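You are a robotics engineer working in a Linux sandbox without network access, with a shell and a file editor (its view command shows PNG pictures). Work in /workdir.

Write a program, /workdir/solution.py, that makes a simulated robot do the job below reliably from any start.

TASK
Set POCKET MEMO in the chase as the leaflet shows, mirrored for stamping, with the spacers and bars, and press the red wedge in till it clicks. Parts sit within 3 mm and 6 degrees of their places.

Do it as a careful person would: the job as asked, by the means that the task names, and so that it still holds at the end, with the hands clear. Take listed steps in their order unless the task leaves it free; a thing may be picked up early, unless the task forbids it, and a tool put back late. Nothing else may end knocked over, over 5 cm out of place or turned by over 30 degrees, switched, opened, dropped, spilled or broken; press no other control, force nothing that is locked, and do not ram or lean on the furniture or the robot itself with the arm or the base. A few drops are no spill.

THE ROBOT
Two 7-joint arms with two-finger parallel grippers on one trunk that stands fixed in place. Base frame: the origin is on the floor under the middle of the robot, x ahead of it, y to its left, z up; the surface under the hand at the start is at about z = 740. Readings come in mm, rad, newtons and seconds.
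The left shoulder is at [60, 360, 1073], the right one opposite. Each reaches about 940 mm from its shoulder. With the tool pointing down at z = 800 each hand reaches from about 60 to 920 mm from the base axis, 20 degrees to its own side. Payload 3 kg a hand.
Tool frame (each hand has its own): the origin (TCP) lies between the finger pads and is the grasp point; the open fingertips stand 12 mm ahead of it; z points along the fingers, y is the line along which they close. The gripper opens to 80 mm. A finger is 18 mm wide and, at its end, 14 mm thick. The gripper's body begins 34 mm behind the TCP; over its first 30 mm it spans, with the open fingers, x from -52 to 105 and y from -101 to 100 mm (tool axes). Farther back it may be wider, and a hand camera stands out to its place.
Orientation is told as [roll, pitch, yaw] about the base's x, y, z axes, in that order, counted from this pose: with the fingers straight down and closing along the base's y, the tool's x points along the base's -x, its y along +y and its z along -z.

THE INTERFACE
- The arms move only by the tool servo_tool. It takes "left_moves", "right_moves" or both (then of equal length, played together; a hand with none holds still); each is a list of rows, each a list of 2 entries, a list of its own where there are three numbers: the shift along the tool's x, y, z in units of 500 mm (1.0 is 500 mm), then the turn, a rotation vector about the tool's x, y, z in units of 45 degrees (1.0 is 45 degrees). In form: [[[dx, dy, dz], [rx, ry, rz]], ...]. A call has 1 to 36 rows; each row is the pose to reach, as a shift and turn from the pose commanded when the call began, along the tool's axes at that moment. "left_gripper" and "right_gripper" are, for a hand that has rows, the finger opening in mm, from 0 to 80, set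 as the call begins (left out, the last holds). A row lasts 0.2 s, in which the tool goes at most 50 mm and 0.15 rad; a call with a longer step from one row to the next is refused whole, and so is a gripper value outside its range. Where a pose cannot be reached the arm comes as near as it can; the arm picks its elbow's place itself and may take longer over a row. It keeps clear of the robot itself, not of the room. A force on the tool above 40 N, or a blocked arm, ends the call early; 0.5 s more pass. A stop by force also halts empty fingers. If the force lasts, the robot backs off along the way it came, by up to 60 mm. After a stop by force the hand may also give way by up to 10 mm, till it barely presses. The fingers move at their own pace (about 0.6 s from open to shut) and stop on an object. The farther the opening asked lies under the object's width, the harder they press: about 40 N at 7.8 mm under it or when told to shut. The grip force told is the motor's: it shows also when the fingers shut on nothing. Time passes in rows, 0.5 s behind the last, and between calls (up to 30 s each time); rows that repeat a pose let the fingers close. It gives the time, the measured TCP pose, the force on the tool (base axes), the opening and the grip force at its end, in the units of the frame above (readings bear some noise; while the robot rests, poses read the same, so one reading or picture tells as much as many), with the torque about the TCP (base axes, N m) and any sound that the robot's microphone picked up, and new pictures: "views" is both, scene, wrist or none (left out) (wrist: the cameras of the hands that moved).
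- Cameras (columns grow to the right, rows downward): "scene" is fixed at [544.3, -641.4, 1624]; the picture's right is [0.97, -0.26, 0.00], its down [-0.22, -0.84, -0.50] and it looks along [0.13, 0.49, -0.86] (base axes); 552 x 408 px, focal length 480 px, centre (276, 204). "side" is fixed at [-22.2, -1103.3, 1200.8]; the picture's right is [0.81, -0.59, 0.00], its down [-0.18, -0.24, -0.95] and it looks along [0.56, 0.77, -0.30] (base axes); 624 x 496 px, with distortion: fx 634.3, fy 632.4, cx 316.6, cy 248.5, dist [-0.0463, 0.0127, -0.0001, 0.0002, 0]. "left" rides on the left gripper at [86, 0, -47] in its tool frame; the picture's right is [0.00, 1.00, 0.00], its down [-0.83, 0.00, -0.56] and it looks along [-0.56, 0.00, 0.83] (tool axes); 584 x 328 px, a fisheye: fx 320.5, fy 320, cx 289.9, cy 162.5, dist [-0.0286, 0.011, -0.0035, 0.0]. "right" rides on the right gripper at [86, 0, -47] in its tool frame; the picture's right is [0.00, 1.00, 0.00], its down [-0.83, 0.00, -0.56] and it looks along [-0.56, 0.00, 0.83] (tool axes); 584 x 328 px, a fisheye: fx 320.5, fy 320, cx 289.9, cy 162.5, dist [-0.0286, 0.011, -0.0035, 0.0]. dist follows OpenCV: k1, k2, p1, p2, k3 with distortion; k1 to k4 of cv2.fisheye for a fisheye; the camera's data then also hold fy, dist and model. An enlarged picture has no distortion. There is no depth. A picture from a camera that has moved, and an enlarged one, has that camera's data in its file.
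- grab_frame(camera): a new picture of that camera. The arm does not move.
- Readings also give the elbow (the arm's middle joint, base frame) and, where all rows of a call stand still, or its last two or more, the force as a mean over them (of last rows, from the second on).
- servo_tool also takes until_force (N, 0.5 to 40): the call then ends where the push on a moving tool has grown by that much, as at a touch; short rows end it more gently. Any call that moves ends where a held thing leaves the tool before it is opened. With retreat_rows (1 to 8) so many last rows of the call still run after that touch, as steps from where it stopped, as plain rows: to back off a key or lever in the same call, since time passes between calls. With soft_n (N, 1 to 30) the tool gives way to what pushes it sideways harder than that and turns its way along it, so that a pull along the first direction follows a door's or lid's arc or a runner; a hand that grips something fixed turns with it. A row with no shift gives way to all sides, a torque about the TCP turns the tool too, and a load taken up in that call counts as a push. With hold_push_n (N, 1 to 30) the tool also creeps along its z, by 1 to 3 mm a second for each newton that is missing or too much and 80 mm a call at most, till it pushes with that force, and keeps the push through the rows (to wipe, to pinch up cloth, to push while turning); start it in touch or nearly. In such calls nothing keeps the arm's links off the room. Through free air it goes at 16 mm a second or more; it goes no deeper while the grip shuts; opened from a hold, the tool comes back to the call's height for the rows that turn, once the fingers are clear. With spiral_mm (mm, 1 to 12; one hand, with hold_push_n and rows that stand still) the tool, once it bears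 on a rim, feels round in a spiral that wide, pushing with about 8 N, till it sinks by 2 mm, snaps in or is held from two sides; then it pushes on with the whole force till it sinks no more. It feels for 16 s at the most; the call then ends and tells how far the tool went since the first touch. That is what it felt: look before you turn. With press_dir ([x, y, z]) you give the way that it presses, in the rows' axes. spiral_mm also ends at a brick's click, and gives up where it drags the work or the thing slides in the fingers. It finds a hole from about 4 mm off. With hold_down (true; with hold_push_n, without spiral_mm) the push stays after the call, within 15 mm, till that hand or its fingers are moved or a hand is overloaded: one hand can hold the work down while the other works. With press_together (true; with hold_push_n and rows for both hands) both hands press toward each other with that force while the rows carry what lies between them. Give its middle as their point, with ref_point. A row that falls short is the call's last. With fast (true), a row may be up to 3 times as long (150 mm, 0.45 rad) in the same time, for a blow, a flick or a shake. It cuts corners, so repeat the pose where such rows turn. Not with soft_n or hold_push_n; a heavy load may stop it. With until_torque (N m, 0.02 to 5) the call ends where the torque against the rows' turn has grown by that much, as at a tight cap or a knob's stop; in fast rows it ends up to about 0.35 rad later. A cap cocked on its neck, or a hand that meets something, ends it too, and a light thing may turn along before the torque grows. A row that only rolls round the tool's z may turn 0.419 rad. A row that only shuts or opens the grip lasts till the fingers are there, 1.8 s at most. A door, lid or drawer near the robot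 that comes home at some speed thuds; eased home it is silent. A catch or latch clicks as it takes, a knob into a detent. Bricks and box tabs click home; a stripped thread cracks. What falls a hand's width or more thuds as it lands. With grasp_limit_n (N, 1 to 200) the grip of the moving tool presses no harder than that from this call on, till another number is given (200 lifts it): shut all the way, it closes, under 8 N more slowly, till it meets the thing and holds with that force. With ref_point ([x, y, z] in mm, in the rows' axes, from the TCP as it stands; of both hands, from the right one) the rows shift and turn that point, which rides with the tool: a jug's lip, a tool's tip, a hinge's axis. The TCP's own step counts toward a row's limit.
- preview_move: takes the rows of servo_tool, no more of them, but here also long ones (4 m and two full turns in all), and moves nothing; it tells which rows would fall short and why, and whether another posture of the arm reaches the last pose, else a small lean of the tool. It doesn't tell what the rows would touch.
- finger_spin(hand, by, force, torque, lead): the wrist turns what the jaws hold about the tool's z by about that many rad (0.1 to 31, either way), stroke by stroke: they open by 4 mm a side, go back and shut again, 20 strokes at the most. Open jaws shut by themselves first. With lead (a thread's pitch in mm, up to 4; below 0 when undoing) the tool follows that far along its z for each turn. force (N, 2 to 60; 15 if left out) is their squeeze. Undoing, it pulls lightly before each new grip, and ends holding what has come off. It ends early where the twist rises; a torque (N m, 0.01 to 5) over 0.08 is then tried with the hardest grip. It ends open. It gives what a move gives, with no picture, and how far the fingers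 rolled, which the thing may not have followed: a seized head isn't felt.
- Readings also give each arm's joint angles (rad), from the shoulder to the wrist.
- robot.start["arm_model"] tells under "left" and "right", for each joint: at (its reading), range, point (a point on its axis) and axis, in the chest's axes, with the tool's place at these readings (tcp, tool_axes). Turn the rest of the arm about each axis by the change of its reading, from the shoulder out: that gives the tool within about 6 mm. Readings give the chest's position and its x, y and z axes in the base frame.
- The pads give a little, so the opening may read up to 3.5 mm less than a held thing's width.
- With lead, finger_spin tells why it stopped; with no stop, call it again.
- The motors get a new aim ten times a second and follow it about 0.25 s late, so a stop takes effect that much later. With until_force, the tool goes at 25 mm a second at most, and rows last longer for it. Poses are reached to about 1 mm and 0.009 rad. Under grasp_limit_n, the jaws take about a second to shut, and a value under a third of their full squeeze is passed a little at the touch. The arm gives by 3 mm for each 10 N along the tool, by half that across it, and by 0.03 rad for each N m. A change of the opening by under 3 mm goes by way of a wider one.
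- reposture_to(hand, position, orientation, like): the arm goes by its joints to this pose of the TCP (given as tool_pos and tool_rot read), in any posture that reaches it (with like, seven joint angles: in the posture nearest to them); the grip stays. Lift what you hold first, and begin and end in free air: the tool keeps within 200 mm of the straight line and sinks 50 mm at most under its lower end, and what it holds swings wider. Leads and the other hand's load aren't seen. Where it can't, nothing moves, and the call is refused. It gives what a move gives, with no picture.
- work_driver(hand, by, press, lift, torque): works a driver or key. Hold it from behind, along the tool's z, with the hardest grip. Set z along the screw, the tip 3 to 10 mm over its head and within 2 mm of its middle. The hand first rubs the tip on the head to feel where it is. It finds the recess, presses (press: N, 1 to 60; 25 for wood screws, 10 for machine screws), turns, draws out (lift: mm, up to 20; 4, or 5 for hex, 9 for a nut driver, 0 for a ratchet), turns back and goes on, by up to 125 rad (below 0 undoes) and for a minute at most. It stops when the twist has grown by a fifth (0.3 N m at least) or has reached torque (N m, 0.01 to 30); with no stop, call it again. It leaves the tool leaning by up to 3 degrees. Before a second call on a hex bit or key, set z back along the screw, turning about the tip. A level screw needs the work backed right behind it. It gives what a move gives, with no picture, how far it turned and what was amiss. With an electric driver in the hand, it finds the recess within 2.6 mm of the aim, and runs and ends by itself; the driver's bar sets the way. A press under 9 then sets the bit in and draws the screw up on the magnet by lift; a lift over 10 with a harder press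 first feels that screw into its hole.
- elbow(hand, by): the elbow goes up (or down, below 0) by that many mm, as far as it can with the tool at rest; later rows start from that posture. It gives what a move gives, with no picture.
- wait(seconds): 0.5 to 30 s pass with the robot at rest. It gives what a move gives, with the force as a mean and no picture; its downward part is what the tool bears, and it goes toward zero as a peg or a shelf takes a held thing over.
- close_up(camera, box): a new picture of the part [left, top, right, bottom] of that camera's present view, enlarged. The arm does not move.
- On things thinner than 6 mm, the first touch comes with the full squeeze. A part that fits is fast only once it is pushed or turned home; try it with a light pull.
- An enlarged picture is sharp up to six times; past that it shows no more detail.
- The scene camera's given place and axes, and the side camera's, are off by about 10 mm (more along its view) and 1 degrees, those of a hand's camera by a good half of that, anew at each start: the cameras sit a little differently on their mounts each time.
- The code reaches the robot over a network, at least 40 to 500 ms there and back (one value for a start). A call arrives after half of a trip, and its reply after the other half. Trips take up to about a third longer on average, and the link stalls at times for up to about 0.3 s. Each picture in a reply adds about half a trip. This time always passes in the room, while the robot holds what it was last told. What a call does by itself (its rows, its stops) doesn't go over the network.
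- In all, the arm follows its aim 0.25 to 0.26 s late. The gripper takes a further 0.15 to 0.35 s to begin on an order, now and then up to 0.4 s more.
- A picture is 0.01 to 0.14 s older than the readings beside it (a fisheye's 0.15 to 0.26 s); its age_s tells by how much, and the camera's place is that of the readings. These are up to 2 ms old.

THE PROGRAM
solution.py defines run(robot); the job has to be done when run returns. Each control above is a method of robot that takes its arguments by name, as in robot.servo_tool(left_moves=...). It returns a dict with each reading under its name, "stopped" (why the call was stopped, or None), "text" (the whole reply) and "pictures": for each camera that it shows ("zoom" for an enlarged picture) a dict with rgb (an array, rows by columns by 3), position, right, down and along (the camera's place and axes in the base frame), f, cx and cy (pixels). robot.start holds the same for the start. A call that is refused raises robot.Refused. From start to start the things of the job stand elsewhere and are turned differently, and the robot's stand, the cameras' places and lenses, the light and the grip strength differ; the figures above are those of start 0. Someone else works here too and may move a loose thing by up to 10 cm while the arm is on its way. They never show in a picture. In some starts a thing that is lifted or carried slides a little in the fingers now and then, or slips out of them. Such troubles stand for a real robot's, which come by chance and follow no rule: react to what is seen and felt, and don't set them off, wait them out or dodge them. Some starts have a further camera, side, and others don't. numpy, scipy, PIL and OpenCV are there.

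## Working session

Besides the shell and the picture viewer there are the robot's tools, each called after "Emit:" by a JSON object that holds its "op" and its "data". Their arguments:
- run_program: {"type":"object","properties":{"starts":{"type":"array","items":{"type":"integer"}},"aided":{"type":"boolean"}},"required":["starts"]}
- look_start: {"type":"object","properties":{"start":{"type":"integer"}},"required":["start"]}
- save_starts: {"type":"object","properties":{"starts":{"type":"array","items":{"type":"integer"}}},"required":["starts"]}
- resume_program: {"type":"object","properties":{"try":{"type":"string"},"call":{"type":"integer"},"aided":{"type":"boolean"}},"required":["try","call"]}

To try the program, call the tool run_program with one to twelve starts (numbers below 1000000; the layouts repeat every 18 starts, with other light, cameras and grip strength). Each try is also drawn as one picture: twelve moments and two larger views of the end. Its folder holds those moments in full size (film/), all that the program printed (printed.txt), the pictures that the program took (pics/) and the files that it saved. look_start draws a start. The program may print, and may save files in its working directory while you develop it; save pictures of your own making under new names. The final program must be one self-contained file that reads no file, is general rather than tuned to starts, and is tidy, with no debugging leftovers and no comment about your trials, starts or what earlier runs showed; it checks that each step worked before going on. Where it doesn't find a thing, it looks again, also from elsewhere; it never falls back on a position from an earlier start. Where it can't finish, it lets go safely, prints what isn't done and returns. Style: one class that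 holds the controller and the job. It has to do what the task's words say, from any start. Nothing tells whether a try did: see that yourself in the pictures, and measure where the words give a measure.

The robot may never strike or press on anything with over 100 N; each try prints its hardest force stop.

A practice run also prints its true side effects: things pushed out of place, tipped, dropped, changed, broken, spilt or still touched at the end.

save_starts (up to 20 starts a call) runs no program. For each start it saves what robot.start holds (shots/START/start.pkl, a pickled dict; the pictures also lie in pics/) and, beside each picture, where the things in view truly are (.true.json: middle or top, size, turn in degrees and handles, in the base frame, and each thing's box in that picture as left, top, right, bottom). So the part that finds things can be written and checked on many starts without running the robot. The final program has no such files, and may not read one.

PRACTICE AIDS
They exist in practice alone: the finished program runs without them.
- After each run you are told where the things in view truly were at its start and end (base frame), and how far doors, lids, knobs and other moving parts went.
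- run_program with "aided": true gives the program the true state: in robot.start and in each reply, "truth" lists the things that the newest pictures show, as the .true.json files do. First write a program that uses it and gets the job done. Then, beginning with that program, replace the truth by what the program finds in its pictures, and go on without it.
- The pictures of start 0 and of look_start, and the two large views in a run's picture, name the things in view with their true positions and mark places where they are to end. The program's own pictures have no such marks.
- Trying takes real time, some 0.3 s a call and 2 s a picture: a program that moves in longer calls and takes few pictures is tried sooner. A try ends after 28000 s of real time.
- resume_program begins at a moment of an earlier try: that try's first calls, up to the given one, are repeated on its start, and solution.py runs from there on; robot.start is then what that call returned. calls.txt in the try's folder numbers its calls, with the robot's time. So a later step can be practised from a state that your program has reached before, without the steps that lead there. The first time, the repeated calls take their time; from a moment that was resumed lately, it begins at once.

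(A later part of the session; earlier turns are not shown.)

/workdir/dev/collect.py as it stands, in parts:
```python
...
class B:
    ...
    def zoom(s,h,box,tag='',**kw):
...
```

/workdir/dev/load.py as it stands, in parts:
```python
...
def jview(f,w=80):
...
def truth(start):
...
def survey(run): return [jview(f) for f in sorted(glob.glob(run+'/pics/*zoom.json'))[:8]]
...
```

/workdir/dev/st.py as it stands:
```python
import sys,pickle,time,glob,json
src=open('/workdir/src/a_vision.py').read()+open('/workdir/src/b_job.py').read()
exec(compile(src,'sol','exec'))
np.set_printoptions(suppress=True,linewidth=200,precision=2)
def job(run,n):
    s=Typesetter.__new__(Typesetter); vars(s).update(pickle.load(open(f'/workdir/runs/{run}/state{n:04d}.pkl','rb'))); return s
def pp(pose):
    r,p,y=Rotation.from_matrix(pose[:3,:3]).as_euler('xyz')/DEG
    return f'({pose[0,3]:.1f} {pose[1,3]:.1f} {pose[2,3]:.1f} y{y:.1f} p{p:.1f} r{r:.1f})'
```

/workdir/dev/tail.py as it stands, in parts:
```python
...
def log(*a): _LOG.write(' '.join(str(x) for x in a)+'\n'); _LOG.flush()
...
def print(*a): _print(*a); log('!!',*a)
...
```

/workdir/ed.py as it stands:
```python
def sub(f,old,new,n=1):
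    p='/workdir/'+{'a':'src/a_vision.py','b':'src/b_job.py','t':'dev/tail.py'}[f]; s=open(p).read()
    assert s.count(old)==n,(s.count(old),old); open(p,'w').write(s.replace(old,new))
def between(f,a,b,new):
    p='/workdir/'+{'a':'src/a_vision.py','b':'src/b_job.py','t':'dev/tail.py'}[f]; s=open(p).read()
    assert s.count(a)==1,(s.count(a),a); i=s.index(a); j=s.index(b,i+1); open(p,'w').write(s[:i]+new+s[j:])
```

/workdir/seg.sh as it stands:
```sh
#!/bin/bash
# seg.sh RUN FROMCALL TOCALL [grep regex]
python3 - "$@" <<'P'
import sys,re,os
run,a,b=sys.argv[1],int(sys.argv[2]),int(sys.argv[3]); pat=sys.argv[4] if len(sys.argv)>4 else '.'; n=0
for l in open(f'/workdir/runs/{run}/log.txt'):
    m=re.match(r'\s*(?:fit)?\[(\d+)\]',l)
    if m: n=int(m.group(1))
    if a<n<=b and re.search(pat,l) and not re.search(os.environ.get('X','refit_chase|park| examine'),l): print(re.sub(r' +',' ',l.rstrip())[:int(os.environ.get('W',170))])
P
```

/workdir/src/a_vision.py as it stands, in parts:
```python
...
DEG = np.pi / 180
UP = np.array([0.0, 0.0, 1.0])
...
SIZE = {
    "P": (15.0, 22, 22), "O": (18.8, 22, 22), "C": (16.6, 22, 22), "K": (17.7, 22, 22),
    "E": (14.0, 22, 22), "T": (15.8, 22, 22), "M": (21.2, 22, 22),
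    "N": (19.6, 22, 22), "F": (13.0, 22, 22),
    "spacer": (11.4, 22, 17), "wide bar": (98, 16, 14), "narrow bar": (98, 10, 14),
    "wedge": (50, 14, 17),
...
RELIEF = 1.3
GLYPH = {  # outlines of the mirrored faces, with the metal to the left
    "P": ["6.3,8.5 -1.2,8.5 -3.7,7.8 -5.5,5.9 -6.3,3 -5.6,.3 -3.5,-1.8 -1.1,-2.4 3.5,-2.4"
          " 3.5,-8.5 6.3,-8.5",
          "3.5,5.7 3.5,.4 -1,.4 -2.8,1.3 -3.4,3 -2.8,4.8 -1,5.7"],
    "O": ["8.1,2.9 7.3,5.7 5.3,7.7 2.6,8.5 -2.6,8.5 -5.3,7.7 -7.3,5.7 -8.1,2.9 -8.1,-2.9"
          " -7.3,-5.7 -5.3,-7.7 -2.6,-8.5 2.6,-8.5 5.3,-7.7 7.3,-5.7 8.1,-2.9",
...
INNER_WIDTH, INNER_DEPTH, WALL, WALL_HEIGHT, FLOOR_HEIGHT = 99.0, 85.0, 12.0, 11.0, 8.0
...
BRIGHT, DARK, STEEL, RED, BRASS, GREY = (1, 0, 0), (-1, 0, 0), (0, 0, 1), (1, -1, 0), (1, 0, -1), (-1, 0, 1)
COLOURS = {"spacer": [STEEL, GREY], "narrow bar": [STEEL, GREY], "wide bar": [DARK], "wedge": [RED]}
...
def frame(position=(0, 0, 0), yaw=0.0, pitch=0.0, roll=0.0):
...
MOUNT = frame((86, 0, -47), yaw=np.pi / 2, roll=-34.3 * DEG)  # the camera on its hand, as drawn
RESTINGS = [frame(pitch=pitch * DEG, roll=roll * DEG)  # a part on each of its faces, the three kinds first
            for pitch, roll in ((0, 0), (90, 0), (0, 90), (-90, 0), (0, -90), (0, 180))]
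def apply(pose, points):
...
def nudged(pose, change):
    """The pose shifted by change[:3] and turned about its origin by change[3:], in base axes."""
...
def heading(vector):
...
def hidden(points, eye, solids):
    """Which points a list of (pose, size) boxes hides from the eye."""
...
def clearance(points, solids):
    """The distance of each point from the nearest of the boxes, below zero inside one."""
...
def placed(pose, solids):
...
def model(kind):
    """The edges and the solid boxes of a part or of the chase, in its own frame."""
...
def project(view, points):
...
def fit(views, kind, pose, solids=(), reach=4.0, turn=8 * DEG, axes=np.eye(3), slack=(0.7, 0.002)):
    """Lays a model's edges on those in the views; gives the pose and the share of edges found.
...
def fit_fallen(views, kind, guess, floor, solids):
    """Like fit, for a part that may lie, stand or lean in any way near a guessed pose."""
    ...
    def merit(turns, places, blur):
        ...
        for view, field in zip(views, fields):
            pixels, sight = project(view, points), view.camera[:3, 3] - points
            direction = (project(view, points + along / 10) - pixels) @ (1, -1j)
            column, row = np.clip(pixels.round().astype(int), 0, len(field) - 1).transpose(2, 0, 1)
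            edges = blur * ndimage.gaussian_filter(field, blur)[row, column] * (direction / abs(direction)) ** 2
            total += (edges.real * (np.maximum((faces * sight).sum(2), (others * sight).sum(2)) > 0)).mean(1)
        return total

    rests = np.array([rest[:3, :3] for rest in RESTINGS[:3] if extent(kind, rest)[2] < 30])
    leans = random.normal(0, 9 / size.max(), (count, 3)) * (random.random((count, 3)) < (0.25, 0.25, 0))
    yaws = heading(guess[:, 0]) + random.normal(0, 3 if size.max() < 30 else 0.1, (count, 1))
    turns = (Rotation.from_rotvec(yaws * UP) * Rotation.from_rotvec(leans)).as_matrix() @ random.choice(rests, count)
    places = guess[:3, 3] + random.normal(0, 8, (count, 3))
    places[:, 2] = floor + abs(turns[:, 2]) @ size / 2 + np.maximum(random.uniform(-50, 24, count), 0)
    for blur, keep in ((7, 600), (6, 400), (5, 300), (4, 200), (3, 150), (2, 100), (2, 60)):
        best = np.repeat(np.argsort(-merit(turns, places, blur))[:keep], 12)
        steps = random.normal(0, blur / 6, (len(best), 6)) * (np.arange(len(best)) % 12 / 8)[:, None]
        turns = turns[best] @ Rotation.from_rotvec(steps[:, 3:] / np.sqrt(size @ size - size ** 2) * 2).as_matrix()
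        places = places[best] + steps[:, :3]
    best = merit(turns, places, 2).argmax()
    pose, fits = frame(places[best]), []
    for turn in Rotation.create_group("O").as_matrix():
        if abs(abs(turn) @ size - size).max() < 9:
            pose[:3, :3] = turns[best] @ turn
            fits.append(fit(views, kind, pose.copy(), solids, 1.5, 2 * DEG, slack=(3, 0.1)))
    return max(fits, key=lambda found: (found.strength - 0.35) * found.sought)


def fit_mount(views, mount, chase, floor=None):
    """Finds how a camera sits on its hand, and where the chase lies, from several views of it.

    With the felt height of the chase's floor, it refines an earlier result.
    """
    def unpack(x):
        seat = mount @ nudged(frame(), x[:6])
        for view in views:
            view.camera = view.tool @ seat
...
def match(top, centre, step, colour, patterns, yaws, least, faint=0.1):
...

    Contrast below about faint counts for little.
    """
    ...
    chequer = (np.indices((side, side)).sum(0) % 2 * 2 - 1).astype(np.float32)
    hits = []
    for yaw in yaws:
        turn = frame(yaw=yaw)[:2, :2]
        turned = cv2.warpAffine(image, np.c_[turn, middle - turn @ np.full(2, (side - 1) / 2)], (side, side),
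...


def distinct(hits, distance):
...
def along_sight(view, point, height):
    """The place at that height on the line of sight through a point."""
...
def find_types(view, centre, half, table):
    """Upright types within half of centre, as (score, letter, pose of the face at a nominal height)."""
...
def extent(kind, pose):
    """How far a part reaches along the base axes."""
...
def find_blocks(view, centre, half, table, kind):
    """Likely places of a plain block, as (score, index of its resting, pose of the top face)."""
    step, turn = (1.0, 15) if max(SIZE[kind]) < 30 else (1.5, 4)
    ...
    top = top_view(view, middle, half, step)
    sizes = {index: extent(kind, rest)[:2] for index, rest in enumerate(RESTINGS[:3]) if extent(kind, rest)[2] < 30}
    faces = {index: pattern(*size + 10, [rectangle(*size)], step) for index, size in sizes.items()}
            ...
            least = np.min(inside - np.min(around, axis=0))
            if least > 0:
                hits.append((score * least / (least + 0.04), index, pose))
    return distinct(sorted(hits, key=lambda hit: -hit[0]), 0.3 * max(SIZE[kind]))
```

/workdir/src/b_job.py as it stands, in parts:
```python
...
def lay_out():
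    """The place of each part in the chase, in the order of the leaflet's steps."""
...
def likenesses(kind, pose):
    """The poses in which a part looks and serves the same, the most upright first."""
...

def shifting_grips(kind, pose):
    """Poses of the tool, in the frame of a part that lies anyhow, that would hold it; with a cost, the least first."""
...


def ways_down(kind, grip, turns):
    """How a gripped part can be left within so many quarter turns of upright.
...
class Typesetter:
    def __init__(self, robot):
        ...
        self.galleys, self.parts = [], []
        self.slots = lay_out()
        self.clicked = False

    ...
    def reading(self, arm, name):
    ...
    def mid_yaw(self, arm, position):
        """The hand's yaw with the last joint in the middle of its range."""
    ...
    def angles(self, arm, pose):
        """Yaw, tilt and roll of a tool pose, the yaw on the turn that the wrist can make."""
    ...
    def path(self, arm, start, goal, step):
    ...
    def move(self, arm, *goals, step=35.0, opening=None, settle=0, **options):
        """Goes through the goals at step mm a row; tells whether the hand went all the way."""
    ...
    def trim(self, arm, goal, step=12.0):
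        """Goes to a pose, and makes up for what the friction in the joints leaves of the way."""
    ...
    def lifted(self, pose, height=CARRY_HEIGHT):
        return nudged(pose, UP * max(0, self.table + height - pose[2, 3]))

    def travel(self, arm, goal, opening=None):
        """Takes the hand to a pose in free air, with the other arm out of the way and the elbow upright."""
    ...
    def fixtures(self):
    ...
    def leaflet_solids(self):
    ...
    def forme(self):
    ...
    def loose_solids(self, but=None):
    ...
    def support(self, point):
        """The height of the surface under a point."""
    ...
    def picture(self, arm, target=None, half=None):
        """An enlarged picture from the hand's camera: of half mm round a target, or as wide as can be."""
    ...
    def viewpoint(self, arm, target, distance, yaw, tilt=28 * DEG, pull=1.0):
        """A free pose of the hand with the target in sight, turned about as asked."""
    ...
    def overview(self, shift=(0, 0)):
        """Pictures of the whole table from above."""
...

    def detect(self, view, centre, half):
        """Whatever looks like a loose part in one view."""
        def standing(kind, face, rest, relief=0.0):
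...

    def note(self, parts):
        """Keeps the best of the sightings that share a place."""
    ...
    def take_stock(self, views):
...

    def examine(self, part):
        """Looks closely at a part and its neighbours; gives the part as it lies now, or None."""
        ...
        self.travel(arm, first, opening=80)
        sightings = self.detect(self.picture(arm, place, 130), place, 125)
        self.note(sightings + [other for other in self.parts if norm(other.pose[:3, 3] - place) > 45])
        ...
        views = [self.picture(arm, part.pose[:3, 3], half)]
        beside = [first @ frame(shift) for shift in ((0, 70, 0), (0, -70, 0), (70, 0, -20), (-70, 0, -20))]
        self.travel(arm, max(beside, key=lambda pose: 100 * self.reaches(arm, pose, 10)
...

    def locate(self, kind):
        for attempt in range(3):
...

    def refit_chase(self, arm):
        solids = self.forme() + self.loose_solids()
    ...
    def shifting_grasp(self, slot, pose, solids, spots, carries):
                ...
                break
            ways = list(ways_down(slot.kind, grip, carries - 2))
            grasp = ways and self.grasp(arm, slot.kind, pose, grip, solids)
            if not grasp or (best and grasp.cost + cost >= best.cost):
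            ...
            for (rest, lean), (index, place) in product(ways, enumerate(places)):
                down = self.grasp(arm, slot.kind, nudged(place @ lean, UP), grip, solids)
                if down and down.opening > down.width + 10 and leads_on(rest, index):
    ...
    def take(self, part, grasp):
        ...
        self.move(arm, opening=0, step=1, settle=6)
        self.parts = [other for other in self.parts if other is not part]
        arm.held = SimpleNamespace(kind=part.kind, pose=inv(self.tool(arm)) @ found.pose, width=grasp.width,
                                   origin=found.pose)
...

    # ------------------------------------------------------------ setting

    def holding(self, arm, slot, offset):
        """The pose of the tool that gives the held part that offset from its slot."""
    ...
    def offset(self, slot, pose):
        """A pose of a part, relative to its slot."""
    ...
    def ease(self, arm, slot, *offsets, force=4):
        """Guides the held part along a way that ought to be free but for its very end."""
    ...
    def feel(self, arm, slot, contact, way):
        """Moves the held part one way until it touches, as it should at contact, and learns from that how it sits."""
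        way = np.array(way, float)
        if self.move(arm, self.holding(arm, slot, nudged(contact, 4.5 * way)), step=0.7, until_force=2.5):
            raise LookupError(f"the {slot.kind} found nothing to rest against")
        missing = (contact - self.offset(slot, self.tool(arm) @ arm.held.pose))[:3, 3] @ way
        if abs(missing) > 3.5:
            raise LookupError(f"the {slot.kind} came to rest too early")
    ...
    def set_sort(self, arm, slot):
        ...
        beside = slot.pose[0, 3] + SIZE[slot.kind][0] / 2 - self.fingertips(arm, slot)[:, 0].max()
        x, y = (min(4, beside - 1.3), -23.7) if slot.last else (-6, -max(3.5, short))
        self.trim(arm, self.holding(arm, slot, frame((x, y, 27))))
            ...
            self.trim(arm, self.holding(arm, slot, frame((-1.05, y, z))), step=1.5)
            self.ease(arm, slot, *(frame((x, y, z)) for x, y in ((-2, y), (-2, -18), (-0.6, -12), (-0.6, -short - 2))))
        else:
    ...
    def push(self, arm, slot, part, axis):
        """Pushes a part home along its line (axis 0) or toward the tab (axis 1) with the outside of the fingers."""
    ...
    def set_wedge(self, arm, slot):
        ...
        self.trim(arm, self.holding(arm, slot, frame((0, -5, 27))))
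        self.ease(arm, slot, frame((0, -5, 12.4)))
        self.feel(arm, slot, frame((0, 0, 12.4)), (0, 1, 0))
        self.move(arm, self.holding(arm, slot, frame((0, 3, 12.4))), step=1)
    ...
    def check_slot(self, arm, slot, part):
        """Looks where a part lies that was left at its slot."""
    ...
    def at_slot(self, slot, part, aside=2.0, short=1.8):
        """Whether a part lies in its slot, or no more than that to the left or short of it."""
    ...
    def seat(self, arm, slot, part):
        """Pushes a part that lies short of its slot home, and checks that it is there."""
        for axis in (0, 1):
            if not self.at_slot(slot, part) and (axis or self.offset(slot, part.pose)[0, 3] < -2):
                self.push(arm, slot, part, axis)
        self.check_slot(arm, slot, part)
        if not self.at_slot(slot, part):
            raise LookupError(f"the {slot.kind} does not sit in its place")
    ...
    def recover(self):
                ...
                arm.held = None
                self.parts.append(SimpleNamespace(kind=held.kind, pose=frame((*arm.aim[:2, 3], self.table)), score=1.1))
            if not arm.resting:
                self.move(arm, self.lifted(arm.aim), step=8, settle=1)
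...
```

View /workdir/pics/m.png

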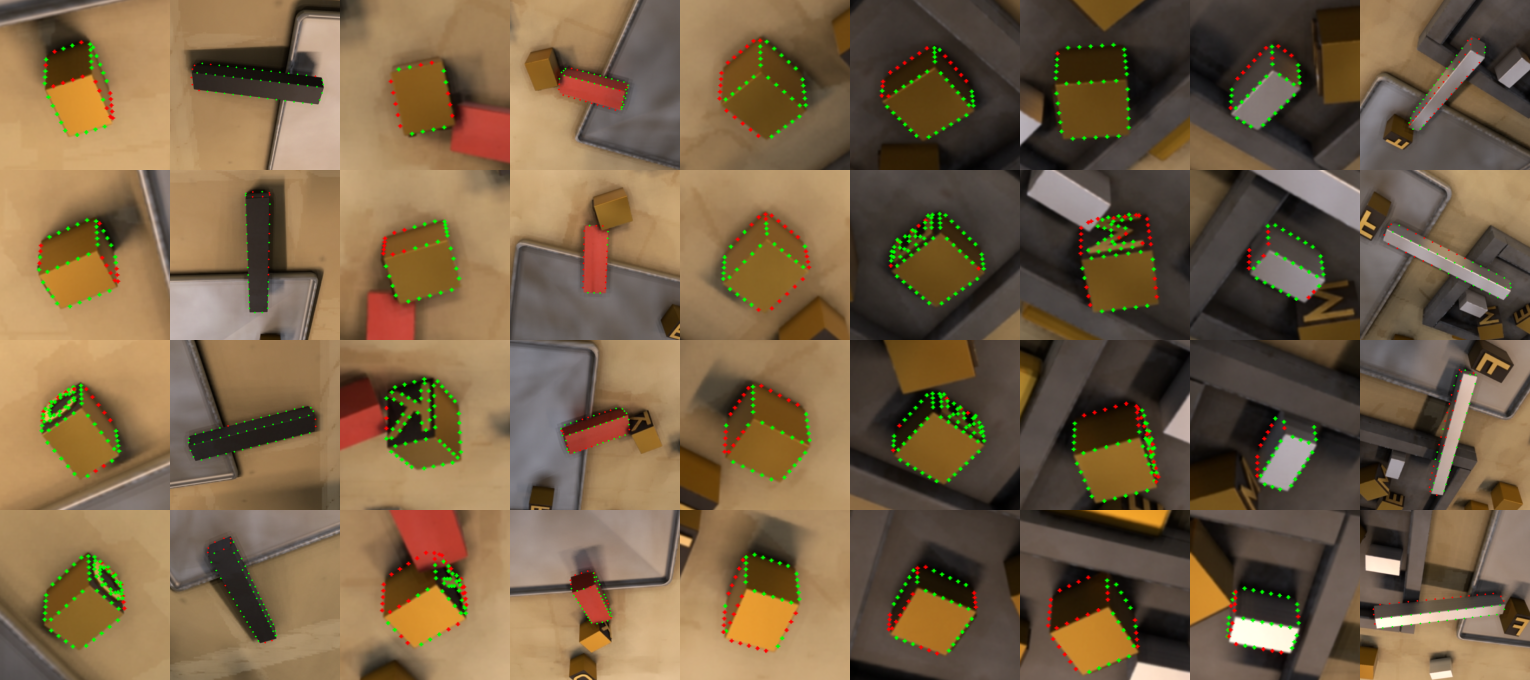

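```bash
cd /workdir && for i in 1 2 3 4; do python3 dev/fallen.py $i 2>&1 | grep -v -i -E 'gimbal|r,p,y'; done | sort | cut -c1-120
```

```text
C (527.3 116.9 751.2 y-81.2 p-0.1 r90.0) 0.78 0.65 220 2.1s [0.001 1.    0.001]
C (527.3 116.9 751.3 y-81.2 p-0.1 r90.0) 0.77 0.64 220 2.0s [ 0.001  1.    -0.   ]
C (527.3 116.9 751.3 y-81.2 p-0.1 r90.0) 0.80 0.66 220 2.0s [0.002 1.    0.   ]
C (527.3 116.9 751.3 y-81.2 p-0.1 r90.0) 0.80 0.67 220 2.0s [ 0.002  1.    -0.   ]
E (620.2 -53.2 755.2 y122.6 p-89.8 r-41.9) 0.81 0.58 238 2.2s [ 1.    -0.002  0.003]
E (620.2 -53.2 755.2 y122.6 p-89.8 r-41.9) 0.81 0.58 238 2.3s [ 1.    -0.002  0.003]
E (620.2 -53.2 755.2 y122.7 p-89.8 r-42.0) 0.81 0.58 238 2.2s [ 1.    -0.002  0.003]
E (620.2 -53.2 755.2 y124.5 p-89.8 r-43.7) 0.81 0.58 238 2.3s [ 1.    -0.003  0.003]
K (511.8 -308.2 751.2 y-147.4 p0.4 r-89.5) 0.69 0.56 181 2.1s [-0.006 -1.     0.009]
K (511.8 -308.2 751.2 y-147.5 p0.3 r-89.5) 0.71 0.57 181 2.1s [-0.005 -1.     0.009]
K (511.8 -308.2 751.2 y-147.5 p0.3 r-89.5) 0.71 0.57 181 2.1s [-0.006 -1.     0.009]
K (511.8 -308.3 751.2 y-147.3 p-0.1 r-89.4) 0.71 0.57 181 1.9s [ 0.001 -1.     0.01 ]
M (642.5 -86.3 758.8 y-112.3 p89.9 r24.2) 0.67 0.52 217 2.3s [-1.     0.001  0.002]
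M (642.5 -86.4 758.8 y-90.4 p89.6 r46.5) 0.65 0.51 217 2.4s [-1.     0.006  0.005]
M (642.7 -86.5 758.5 y133.6 p-0.5 r179.6) 0.73 0.55 157 2.3s [ 0.008  0.006 -1.   ]
M (642.7 -86.5 758.5 y133.6 p-0.5 r179.6) 0.74 0.56 157 2.4s [ 0.009  0.006 -1.   ]
O (512.1 -99.5 752.6 y-91.6 p-0.1 r-179.7) 0.58 0.40 180 1.9s [ 0.001 -0.006 -1.   ]
O (512.1 -99.6 752.6 y88.6 p0.3 r179.6) 0.59 0.41 180 2.0s [-0.006  0.007 -1.   ]
O (512.1 -99.6 752.6 y88.7 p0.3 r179.8) 0.63 0.44 180 1.9s [-0.006  0.003 -1.   ]
O (512.1 -99.6 752.6 y88.7 p0.7 r179.8) 0.59 0.41 180 2.0s [-0.012  0.004 -1.   ]
narrow bar (596.3 -153.2 763.8 y97.0 p-13.1 r177.4) 0.45 0.37 198 2.6s [ 0.226  0.045 -0.973]
narrow bar (597.0 -159.2 762.3 y-82.9 p13.1 r-177.4) 0.54 0.44 198 2.6s [-0.227 -0.044 -0.973]
narrow bar (597.3 -159.2 762.9 y-83.0 p12.0 r4.0) 0.49 0.41 198 2.5s [-0.208  0.069  0.976]
narrow bar (597.4 -162.0 762.1 y96.8 p-13.4 r179.4) 0.56 0.43 198 2.6s [ 0.232  0.01  -0.973]
spacer (628.7 -115.0 757.0 y-0.9 p-0.4 r179.9) 0.71 0.58 146 1.5s [ 0.007  0.001 -1.   ]
spacer (628.7 -115.0 757.0 y-0.9 p-0.4 r179.9) 0.71 0.58 146 1.5s [ 0.007  0.001 -1.   ]
spacer (628.7 -115.0 757.0 y179.0 p0.4 r0.0) 0.71 0.58 146 1.6s [-0.007  0.     1.   ]
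spacer (628.8 -115.0 757.0 y-0.9 p-0.7 r179.9) 0.75 0.61 145 1.5s [ 0.011  0.002 -1.   ]
wedge (551.1 -309.3 754.9 y13.6 p-19.5 r-88.9) 0.64 0.49 166 1.7s [ 0.333 -0.943  0.018]
wedge (551.1 -309.3 754.9 y13.7 p-19.5 r-89.0) 0.67 0.50 168 1.8s [ 0.334 -0.942  0.016]
wedge (551.2 -309.2 754.9 y13.7 p-19.3 r-88.9) 0.66 0.50 161 1.9s [ 0.331 -0.943  0.018]
wedge (551.2 -309.3 754.9 y-166.4 p19.4 r-91.1) 0.67 0.50 163 1.9s [-0.332 -0.943 -0.018]
wide bar (691.8 233.4 753.4 y90.0 p7.2 r178.8) 0.81 0.58 192 2.4s [-0.126  0.02  -0.992]
wide bar (691.9 232.4 753.4 y90.1 p7.2 r178.7) 0.83 0.58 192 2.5s [-0.126  0.022 -0.992]
wide bar (691.9 233.4 753.3 y90.0 p7.2 r178.7) 0.81 0.58 192 2.5s [-0.126  0.022 -0.992]
wide bar (691.9 233.4 753.3 y90.0 p7.3 r178.7) 0.82 0.59 192 2.5s [-0.127  0.022 -0.992]
```

```bash
cd /workdir && python3 - <<'P'
from ed import *
between('a','''    rests = np.array([rest[:3, :3] for rest in RESTINGS[:3]''','''    places = guess[:3, 3] +''','''    swaps = [turn for turn in Rotation.create_group("O").as_matrix() if abs(abs(turn) @ size - size).max() < 12]
    leans = random.normal(0, 9 / size.max(), (count, 3)) * (random.random((count, 3)) < (0.25, 0.25, 0))
    yaws = random.normal(0, 3 if size.max() < 30 else 0.1, (count, 1)) * UP
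    turns = Rotation.from_rotvec(yaws) * Rotation.from_rotvec(leans @ frame(yaw=-heading(guess[:, 0]))[:3, :3])
    turns = turns.as_matrix() @ guess[:3, :3] @ random.choice(swaps, count)
''')
between('a','''    best = merit(turns, places, 2).argmax()''','''def fit_mount(views''','''    best, fits = merit(turns, places, 2).argmax(), []
    for swap in swaps:
        pose = frame(places[best])
        pose[:3, :3] = turns[best] @ swap
        fits.append(fit(views, kind, pose, solids, size.max() / 20, 2 * DEG, slack=(3, 0.1)))
    return max(fits, key=lambda found: (found.strength - 0.2) * found.sought)


''')
sub('a','''    sizes = {index: extent(kind, rest)[:2] for index, rest in enumerate(RESTINGS[:3]) if extent(kind, rest)[2] < 30}''',
'''    sizes = {index: extent(kind, RESTINGS[index])[:2] for index in (3, 4, 5) if extent(kind, RESTINGS[index])[2] < 30}''')
sub('a','''# a part on each of its faces, the three kinds first''','''# a part on each of its faces''')
sub('a','''"""Likely places of a plain block, as''','''"""Likely places of a plain block or a toppled type, as''')

sub('b','''def shifting_grips(kind, pose):''','''def squared(pose):
    """A part's pose in the tool's frame, once the fingers have centred it and turned it flat to their pads."""
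    pinched = pose[:3, abs(pose[1, :3]).argmax()]
    turn = np.cross(pinched * np.sign(pinched[1]), (0, 1, 0))
    return nudged(pose, np.r_[0, -pose[1, 3], 0, turn / np.sinc(np.arcsin(norm(turn)) / np.pi)])


def shifting_grips(kind, pose):''')
sub('b','''        self.slots = lay_out()
''','''        self.fall = None  # where the part in work was last, if it may have toppled
        self.slots = lay_out()
''')
sub('b','''        return nudged(pose, UP * max(0, self.table + height - pose[2, 3]))
''','''        """A pose of the tool, raised so that the fingers and what they hold pass over the other parts."""
        rises = [0, self.table + height - pose[2, 3]]
        for held in filter(None, (arm.held for arm in self.arms)):
            part = pose @ held.pose
            rises.append(self.table + 40 + extent(held.kind, part)[2] / 2 - part[2, 3])
        return nudged(pose, max(rises) * UP)
''')
between('b','''    def detect(self, view, centre, half):''','''    def note(self, parts):''','''    def standing(self, view, kind, face, rest=0):
        """The pose of a part in one of its restings whose top face shows there."""
        relief = RELIEF * (rest == 0)
        height = extent(kind, RESTINGS[rest])[2]
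        top = along_sight(view, face[:3, 3], self.support(face[:3, 3]) + height + relief)
        return frame(top - (height / 2 + relief) * UP, heading(face[:, 0])) @ RESTINGS[rest]

    def detect(self, view, centre, half):
        """Whatever looks like a loose part in one view."""
        def in_the_open(pose, solids):
            points = pose[:3, 3] + np.array([0 * UP, (self.support(pose[:3, 3]) + 4 - pose[2, 3]) * UP])
            return (clearance(points, solids).min() > 2
                    and not hidden(points, view.camera[:3, 3], self.leaflet_solids()).any())

        parts, solids = [], self.fixtures()
        for score, letter, face in find_types(view, centre, half, self.table):
            pose = self.standing(view, letter, face)
            if in_the_open(pose, self.forme()):
                parts.append(SimpleNamespace(kind=letter, pose=pose, score=score))
                solids.append((pose, np.add(SIZE[letter], 6)))
        for kind in sorted({slot.kind for slot in self.slots if slot.filled is None} - set(GLYPH)):
            hits = [(score, self.standing(view, kind, face, rest))
                    for score, rest, face in find_blocks(view, centre, half, self.table, kind) if score > 0.25]
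            for score, pose in [hit for hit in hits if in_the_open(hit[1], solids)][:5]:
                found = fit([view], kind, pose, solids, reach=3)
                parts.append(SimpleNamespace(kind=kind, pose=found.pose, score=score * (0.3 + 0.7 * found.share)))
        return parts

''')
between('b','''    def examine(self, part):''','''        sightings = self.detect(self.picture''','''    def approach(self, place):
        """Takes the handier arm to where its camera has a place in sight."""
        arm = min(self.arms, key=lambda arm: norm(place - arm.shoulder) + 90 * arm.resting)
        self.travel(arm, self.viewpoint(arm, place, 200, self.angles(arm, arm.aim)[0], pull=0.15), opening=80)
        return arm

    def examine(self, part):
        """Looks closely at a part and its neighbours; gives the part as it lies now, or None."""
        place = part.pose[:3, 3]
        arm = self.approach(place)
''')
sub('b','beside = [first @ frame(shift)','beside = [arm.aim @ frame(shift)')
between('b','''    def locate(self, kind):''','''    def refit_chase(self, arm):''','''    def study(self, kind, guess):
        """Looks at a part from all round to see how it lies; gives the part, or None."""
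        place, views = guess[:3, 3], []
        arm = min(self.arms, key=lambda arm: norm(place - arm.shoulder))
        for yaw in self.mid_yaw(arm, place) + np.array([-120, -40, 40, 120]) * DEG:
            self.travel(arm, self.viewpoint(arm, place, 185, yaw, -7 * DEG, pull=3), opening=80)
            views.append(self.picture(arm, place, 75))
        solids = [solid for solid in self.solids() if clearance(place, [solid]) < 40 + max(SIZE[kind]) / 2]
        found = fit_fallen(views, kind, guess, self.support(place), solids)
        if found.share < 0.45 or clearance(found.pose[:3, 3], solids) < 3:
            return None
        self.fall = found.pose
        return SimpleNamespace(kind=kind, pose=found.pose, score=1.0)

    def hunt(self, kind, views):
        """Studies what shows in the views, is not accounted for and might be that part, toppled or not."""
        hits, known = [], self.forme() + self.loose_solids() + placed(self.chase, model("chase").solids[1:2])
        for view in views:
            centre = along_sight(view, apply(view.camera, UP), self.table)
            half = 0.6 * norm(centre - view.camera[:3, 3])
            seen = find_blocks(view, centre, half, self.table, kind)
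            seen += [(score, 0, face) for score, letter, face in find_types(view, centre, half, self.table)
                     if letter == kind]
            for score, rest, face in seen:
                pose = self.standing(view, kind, face, rest)
                if not hidden(pose[None, :3, 3], view.camera[:3, 3], self.leaflet_solids())[0]:
                    hits.append((score * (1 if clearance(pose[:3, 3], known) > 4 else 0.2), rest, pose))
        if self.fall is not None:
            hits = [(score / (1 + norm((pose - self.fall)[:2, 3]) / 200), rest, pose) for score, rest, pose in hits]
            hits.append((1.0 if extent(kind, self.fall)[2] > 40 else 0.2, None, self.fall))
        guesses = distinct(sorted(hits, key=lambda hit: -hit[0]), 14)[:3]
        return next(filter(None, (self.study(kind, pose) for _, _, pose in guesses)), None)

    def locate(self, kind):
        """Finds the part that fell, or else any loose one of that kind."""
        for attempt in range(3):
            views = self.overview(np.multiply(attempt - 1, (-40, 50))) if attempt else []
            if self.fall is None:
                if views:
                    self.take_stock(views)
                for _ in range(4):
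                    choices = [part for part in self.parts if part.kind == kind and part.score > 0.45 - 0.1 * attempt]
                    part = choices and self.examine(max(choices, key=lambda part: part.score))
                    if part:
                        return part
            elif not views:
                views = [self.picture(self.approach(self.fall[:3, 3]), self.fall[:3, 3], 130)]
            part = self.hunt(kind, views)
            if part:
                return part
        raise RuntimeError(f"the {kind} is nowhere to be seen")

''')
sub('b','''            ways = list(ways_down(slot.kind, grip, carries - 2))
''','''            hold = inv(squared(inv(grip)))
            ways = list(ways_down(slot.kind, hold, carries - 2))
''')
sub('b','nudged(place @ lean, UP), grip, solids)','nudged(place @ lean, UP), hold, solids)')
between('b','''        self.parts = [other for other in self.parts if other is not part]
        arm.held = Simple''','''    # ------------------------------------------------------------ setting''','''        self.parts, self.fall = [other for other in self.parts if other is not part], None
        hold = squared(inv(self.tool(arm)) @ found.pose)
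        arm.held = SimpleNamespace(kind=part.kind, pose=hold, width=abs(hold[1, :3]) @ SIZE[part.kind],
                                   origin=self.tool(arm) @ hold)
        self.check_grip(arm)

    def check_grip(self, arm):
        if not -4 < self.reading(arm, "gripper_width") - arm.held.width < 1.5:
            raise LookupError(f"the {arm.held.kind} is not in the fingers as it should be")

    def view_held(self, arm):
        """Measures how the part sits between the fingers."""
        held = arm.held
        self.check_grip(arm)
        view = self.picture(arm, (self.tool(arm) @ held.pose)[:3, 3], max(SIZE[held.kind]) / 2 + 15)
        found = fit([view], held.kind, view.tool @ held.pose, reach=3, turn=10 * DEG,
                    axes=view.tool[:3, [2, 0, 1]], slack=(0.3, 0.004))
        if found.share < 0.45:
            raise LookupError(f"the {held.kind} has slid in the fingers")
        # One view tells little about distance, so the part is mostly taken to have kept its place along the pads.
        seen = inv(view.tool) @ found.pose
        sight = seen[:3, 3] - arm.mount[:3, 3]
        held.pose = nudged(seen, sight * 0.8 * (held.pose - seen)[0, 3] / sight[0])

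    def put_down(self, arm, leaning, standing):
        held = arm.held
        tool = leaning @ inv(held.pose)
        self.travel(arm, self.lifted(tool))
        self.move(arm, nudged(tool, 10 * UP), step=10, until_force=6)
        self.move(arm, nudged(tool, -1.5 * UP), step=1.2, until_force=3)
        self.move(arm, opening=held.width + 14, step=1, settle=5)
        arm.held = None
        if likenesses(held.kind, leaning)[0][2, 2] > 0.98:
            self.parts.append(SimpleNamespace(kind=held.kind, pose=standing, score=1.1))
        else:
            self.fall = standing
        clear = arm.aim @ frame((0, 0, -15))
        self.move(arm, clear, self.lifted(clear, extent(held.kind, standing)[2] + 48), step=10)

''')
sub('b','''        if self.move(arm, self.holding(arm, slot, nudged(contact, 4.5 * way)), step=0.7, until_force=2.5):
            raise LookupError(f"the {slot.kind} found nothing to rest against")
        missing = (contact - self.offset(slot, self.tool(arm) @ arm.held.pose))[:3, 3] @ way
''','''        for force in (2.8, 2.5):  # an early stop may be noise, so it is tried once more
            if self.move(arm, self.holding(arm, slot, nudged(contact, 4.5 * way)), step=0.7, until_force=force):
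                raise LookupError(f"the {slot.kind} found nothing to rest against")
            missing = (contact - self.offset(slot, self.tool(arm) @ arm.held.pose))[:3, 3] @ way
            if missing < 1.2:
                break
''')
sub('b','min(4, beside - 1.3)','min(4, beside - 1.8)')
sub('b','''            self.ease(arm, slot, *(frame((x, y, z)) for x, y in ((-2, y), (-2, -18), (-0.6, -12), (-0.6, -short - 2))))''',
'''            way = (-2, y), (-2, -18), (-0.6, -12), (-0.6, -short - 2)
            self.ease(arm, slot, *(frame((*point, z)) for point in way), force=8)''')
sub('b','''        self.ease(arm, slot, frame((0, -5, 12.4)))
''','''        self.ease(arm, slot, frame((0, -5, WALL_HEIGHT + 4)))
        self.feel(arm, slot, frame((0, -5, WALL_HEIGHT)), -UP)
        self.trim(arm, self.holding(arm, slot, frame((0, -5, 12.4))), step=1.5)
''')
sub('b','''                self.parts.append(SimpleNamespace(kind=held.kind, pose=frame((*arm.aim[:2, 3], self.table)), score=1.1))
''','''                self.fall = frame((*(arm.aim @ held.pose)[:2, 3], self.table + 15))
''')
P
for r in 024_start0 024_start1 024_start3 024_start4; do grep -m1 STOCK runs/$r/log.txt; done; grep -n -E "wide bar" runs/024_start0/log.txt | grep -v STOCK | cut -c1-190 | head
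```

```text
STOCK F:0.89@695,-220 T:0.88@685,-414 E:0.88@535,-13 M:0.88@552,-71 N:0.86@805,115 O:0.86@599,-332 M:0.86@601,-37 P:0.86@583,-154 E:0.86@689,341 K:0.83@833,-441 C:0.82@854,-12 O:0.74@937,-380 wedge:0.89@746,-423 narrow bar:0.72@654,-481 spacer:0.70@619,-372 spacer:0.68@735,299 wide bar:0.63@638,278 wide bar:0.46@648,-492
STOCK E:0.85@720,203 T:0.85@710,-351 M:0.85@610,103 N:0.84@706,58 E:0.84@585,233 F:0.84@612,-253 M:0.83@491,199 K:0.83@748,-474 C:0.82@575,182 O:0.81@481,-170 P:0.80@790,-503 O:0.80@756,-82 wedge:0.84@703,-466 wide bar:0.78@489,-96 spacer:0.71@709,122 spacer:0.68@628,-461 narrow bar:0.64@607,-580 spacer:0.52@1082,338 spacer:0.49@1077,307 spacer:0.46@1023,346
STOCK N:0.90@704,116 C:0.89@634,263 M:0.87@372,63 F:0.87@595,-220 T:0.86@526,-63 M:0.85@459,-48 E:0.85@480,45 O:0.85@767,-459 O:0.85@461,-293 E:0.84@731,-138 K:0.84@507,-340 P:0.83@776,-406 spacer:0.84@720,-318 wedge:0.79@495,-415 wide bar:0.75@435,305 spacer:0.71@511,-175 narrow bar:0.68@657,-440 spacer:0.52@1079,365 wide bar:0.47@663,-429 wide bar:0.43@654,-453
STOCK F:0.89@595,-270 O:0.89@722,-324 T:0.88@646,-487 O:0.88@602,-463 K:0.88@481,-457 N:0.87@705,65 M:0.87@512,-57 C:0.87@573,110 M:0.87@443,99 E:0.86@447,52 E:0.86@490,81 P:0.84@823,-310 spacer:0.80@742,-144 wedge:0.79@833,-491 spacer:0.73@643,-286 narrow bar:0.70@484,-166 wide bar:0.67@479,151 spacer:0.50@1083,305 spacer:0.47@1027,346 spacer:0.45@1087,338 wide bar:0.44@495,-159
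257:=== BRING wide bar at call 250
263:   fit[259] recognise wide bar (653.3 -491.2 748.2 y174.0 p0.0 r90.0) d[ 0.4  1.1 -0.1] share 0.56/0.32/64 true [637.0, 278.0] z[740.0, 754.0] y146.0 t0
264:   fit[259] recognise wide bar (650.6 -492.7 746.5 y173.8 p-0.0 r-180.0) d[-2.3 -0.5 -0.8] share 0.30/0.23/66 true [637.0, 278.0] z[740.0, 754.0] y146.0 t0
265:!! Trying again: the wide bar cannot be gripped where it lies.
267:=== BRING wide bar at call 260
270:   fit[265] recognise wide bar (652.4 -491.0 748.2 y174.0 p0.0 r90.0) d[2.  0.8 0. ] share 0.52/0.31/64 true [637.0, 278.0] z[740.0, 754.0] y146.0 t0
271:   fit[265] recognise wide bar (653.9 -492.3 746.7 y174.1 p0.0 r-180.0) d[ 3.5 -0.4 -0.5] share 0.28/0.07/36 true [637.0, 278.0] z[740.0, 754.0] y146.0 t0
272:!! Trying again: the wide bar cannot be gripped where it lies.
274:=== BRING wide bar at call 266
277:   fit[271] recognise wide bar (650.7 -491.7 746.7 y173.8 p-0.0 r90.0) d[ 2.  -0.2 -1.5] share 0.24/0.14/42 true [637.0, 278.0] z[740.0, 754.0] y146.0 t0
```

```bash
cd /workdir && X=zzz ./seg.sh 024_start0 249 258; cat > /tmp/m.py <<'P'
exec(open('/workdir/dev/st.py').read())
sys.path.insert(0,'/workdir/dev'); from load import jview,draw
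s=job('024_start0',250); s.fall=None
print([(p.kind,round(float(p.score),2),p.pose[:2,3].round()) for p in s.parts if p.kind=='wide bar'][:4])
fs=sorted(glob.glob('/workdir/runs/024_start0/pics/*zoom.json'),key=lambda f:int(f.split('/')[-1].split('_')[0]))
calls=[int(l.split()[0]) for l in open('/workdir/runs/024_start0/calls.txt') if 'close_up' in l]
f=[f for f,c in zip(fs,calls) if c>250][0]; v=jview(f); v.camera=v.tool@s.arms[1].mount
c=np.array([637,278,747.])
print([(round(float(a),2),b,pp(p)) for a,b,p in find_blocks(v,c,125,s.table,'wide bar')])
print([(p.kind,round(float(p.score),2),pp(p.pose)) for p in s.detect(v,c,125)])
cv2.imwrite('/workdir/pics/m.png',v.rgb[:,:,::-1])
P
python3 /tmp/m.py 2>&1 | grep -v -i -E 'gimbal|r,p,y'
```

```text
 fit[250] check_slot T (751.6 -38.1 759.2 y-89.6 p-0.0 r0.1) d[ 0.3 1.5 -0. ] share 0.77/0.54/48 true [752.0, -39.0] z[748.0, 771.0] y-90.0 t0
 fit[250] check_slot T (751.6 -38.1 759.2 y-89.1 p-0.0 r0.1) d[ 4.3 1.5 -0. ] share 0.69/0.47/48 true [752.0, -39.0] z[748.0, 771.0] y-90.0 t0
 SLOT T (-1.2 0.1 -0.0 y0.3 p-0.0 r0.1) ('vs true', [-0.4, 0.9], -90.0, 0, [748.0, 771.0])
=== BRING wide bar at call 250
[251] t490 r park (380.0 -390.0 1080.0 y0.0 p0.0 r0.0) e[ 0.6 1.8 -2. ] F[0.3, -0.5, 0.4] w79.9
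[252] t494 l examine (691.7 278.1 865.2 y0.0 p28.0 r0.0) e[ 1.4 -0.1 -3. ] F[0.5, 0.3, 0.0] w80.2
[254] t499 l park (380.0 390.0 1080.0 y0.0 p0.0 r0.0) e[ 1. 0.2 -2.8] F[-0.2, 0.3, 0.2] w80.2
[255] t503 r examine (702.2 -492.0 866.4 y-0.0 p28.0 r0.0) e[-0.5 -1.3 0.8] F[0.6, 0.2, 0.2] w79.9
[258] t506 r examine (702.2 -422.0 866.4 y-0.0 p28.0 r0.0) e[-0.8 -1.2 -0.2] F[0.9, -0.3, 0.0] w79.9
[('wide bar', 0.63, array([638., 278.])), ('wide bar', 0.46, array([ 648., -492.])), ('wide bar', 0.4, array([ 655., -468.])), ('wide bar', 0.39, array([714., -19.]))]
[(0.66, 5, '(640.8 282.7 755.2 y148.0 p0.0 r0.0)'), (0.25, 4, '(699.9 213.4 755.2 y8.0 p0.0 r0.0)')]
[('E', 0.93, '(689.0 342.0 751.2 y-60.0 p0.0 r0.0)'), ('narrow bar', 0.48, '(638.6 279.4 745.7 y146.3 p0.0 r-90.0)'), ('spacer', 0.72, '(736.0 299.3 748.8 y-2.9 p0.0 r-180.0)'), ('spacer', 0.23, '(672.0 261.2 751.2 y95.6 p-0.0 r-90.0)'), ('spacer', 0.28, '(605.4 303.8 751.3 y107.1 p0.0 r-90.0)'), ('spacer', 0.18, '(649.2 270.6 751.2 y108.9 p-0.0 r-90.0)'), ('spacer', 0.14, '(654.5 265.7 751.2 y13.4 p0.0 r-90.0)'), ('wide bar', 0.62, '(638.2 278.8 746.4 y146.1 p-0.0 r180.0)')]
```

View /workdir/pics/m.png

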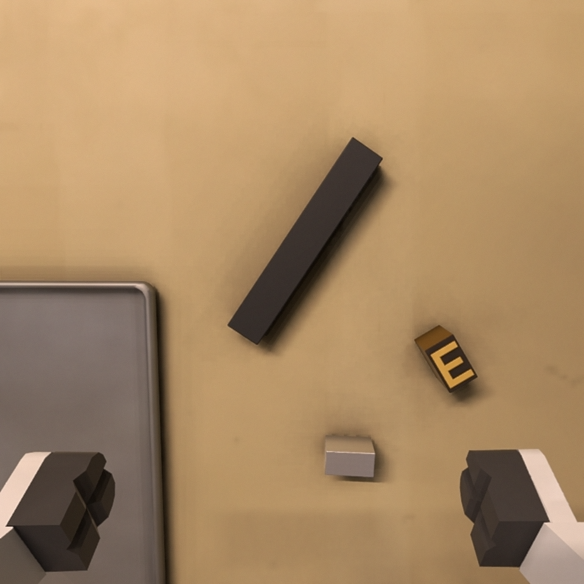

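```bash
cd /workdir && cat > /tmp/m.py <<'P'
import sys; sys.path.insert(0,'/workdir/dev'); from load import *
out={}
for run in RUNS:
    st=int(run.split('start')[1]); T=truth(st)
    for v in survey(run):
        med=np.median(v.image.reshape(-1,3),0)
        for t in T:
            k=NAME.get(t['name'])
            if k not in('wide bar','narrow bar','spacer'): continue
            p=project(v,np.array([*t['centre'][:2],t['foot_top_z'][1]]))
            if not(40<p.min() and p.max()<len(v.image)-40) or hidden(np.array([[*t['centre'][:2],755.]]),v.camera[:3,3],v.fingers)[0]: continue
            hits=[h for h in find_blocks(v,np.array([*t['centre'][:2],750.]),85 if k!='spacer' else 45,740,k) if norm(h[2][:2,3]-t['centre'][:2])<25 and h[0]>.45]
            if not hits: continue
            c,r=project(v,hits[0][2][:3,3]).astype(int); col=v.image[r-1:r+2,c-1:c+2].mean((0,1))
            out.setdefault(k,[]).append((*np.log((col+12)/(med+12)),hits[0][0],np.log((col+12).sum()/(med+12).sum())))
for k,a in out.items(): print(k,len(a)); print(np.percentile(a,[0,5,50,95,100],axis=0).T)
P
python3 /tmp/m.py
```

```text
spacer 40
[[-0.232 -0.151  0.083  0.462  0.583]
 [-0.173 -0.039  0.162  0.575  0.667]
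 [ 0.061  0.226  0.413  0.871  0.936]
 [ 0.627  0.761  0.814  0.867  0.914]
 [-0.129  0.012  0.209  0.619  0.719]]
narrow bar 17
[[-0.264 -0.252  0.042  0.254  0.378]
 [-0.189 -0.179  0.129  0.313  0.456]
 [ 0.021  0.032  0.323  0.574  0.646]
 [ 0.717  0.739  0.808  0.868  0.877]
 [-0.155 -0.151  0.179  0.365  0.49 ]]
wide bar 18
[[-1.271 -1.265 -1.018 -0.714 -0.663]
 [-1.2   -1.186 -0.944 -0.616 -0.575]
 [-0.979 -0.965 -0.729 -0.312 -0.287]
 [ 0.491  0.596  0.714  0.843  0.865]
 [-1.163 -1.156 -0.907 -0.561 -0.518]]
```

```bash
cd /workdir && python3 - <<'P'
from ed import *
sub('a','''    hits = []
    for colour in COLOURS.get(kind, [BRASS]):
''','''    shade = top[..., 0] - np.log(np.percentile(view.image[..., 0], 65) + 12)
    hits, colours = [], COLOURS.get(kind, [BRASS])
    for colour in colours:
''')
sub('a','''            if least > 0:
''','''            dark = ndimage.map_coordinates(shade, pixels[0].T[::-1], order=0).mean() < -0.55
            if (STEEL if dark else DARK) in colours:
                score /= 2
            if least > 0:
''')
sub('b','''        for axis in (0, 1):
            if not self.at_slot(slot, part) and (axis or self.offset(slot, part.pose)[0, 3] < -2):
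                self.push(arm, slot, part, axis)
        self.check_slot(arm, slot, part)
''','''        if self.offset(slot, part.pose)[0, 3] < -2:
            self.push(arm, slot, part, 0)
        if not self.at_slot(slot, part):
            self.push(arm, slot, part, 1)
        self.check_slot(arm, slot, part)
        if not slot.last and self.at_slot(slot, part, aside=9) and self.offset(slot, part.pose)[0, 3] < -0.8:
            self.push(arm, slot, part, 0)
            self.check_slot(arm, slot, part)
''')
P
python3 build.py
```

```text
(no output)
```

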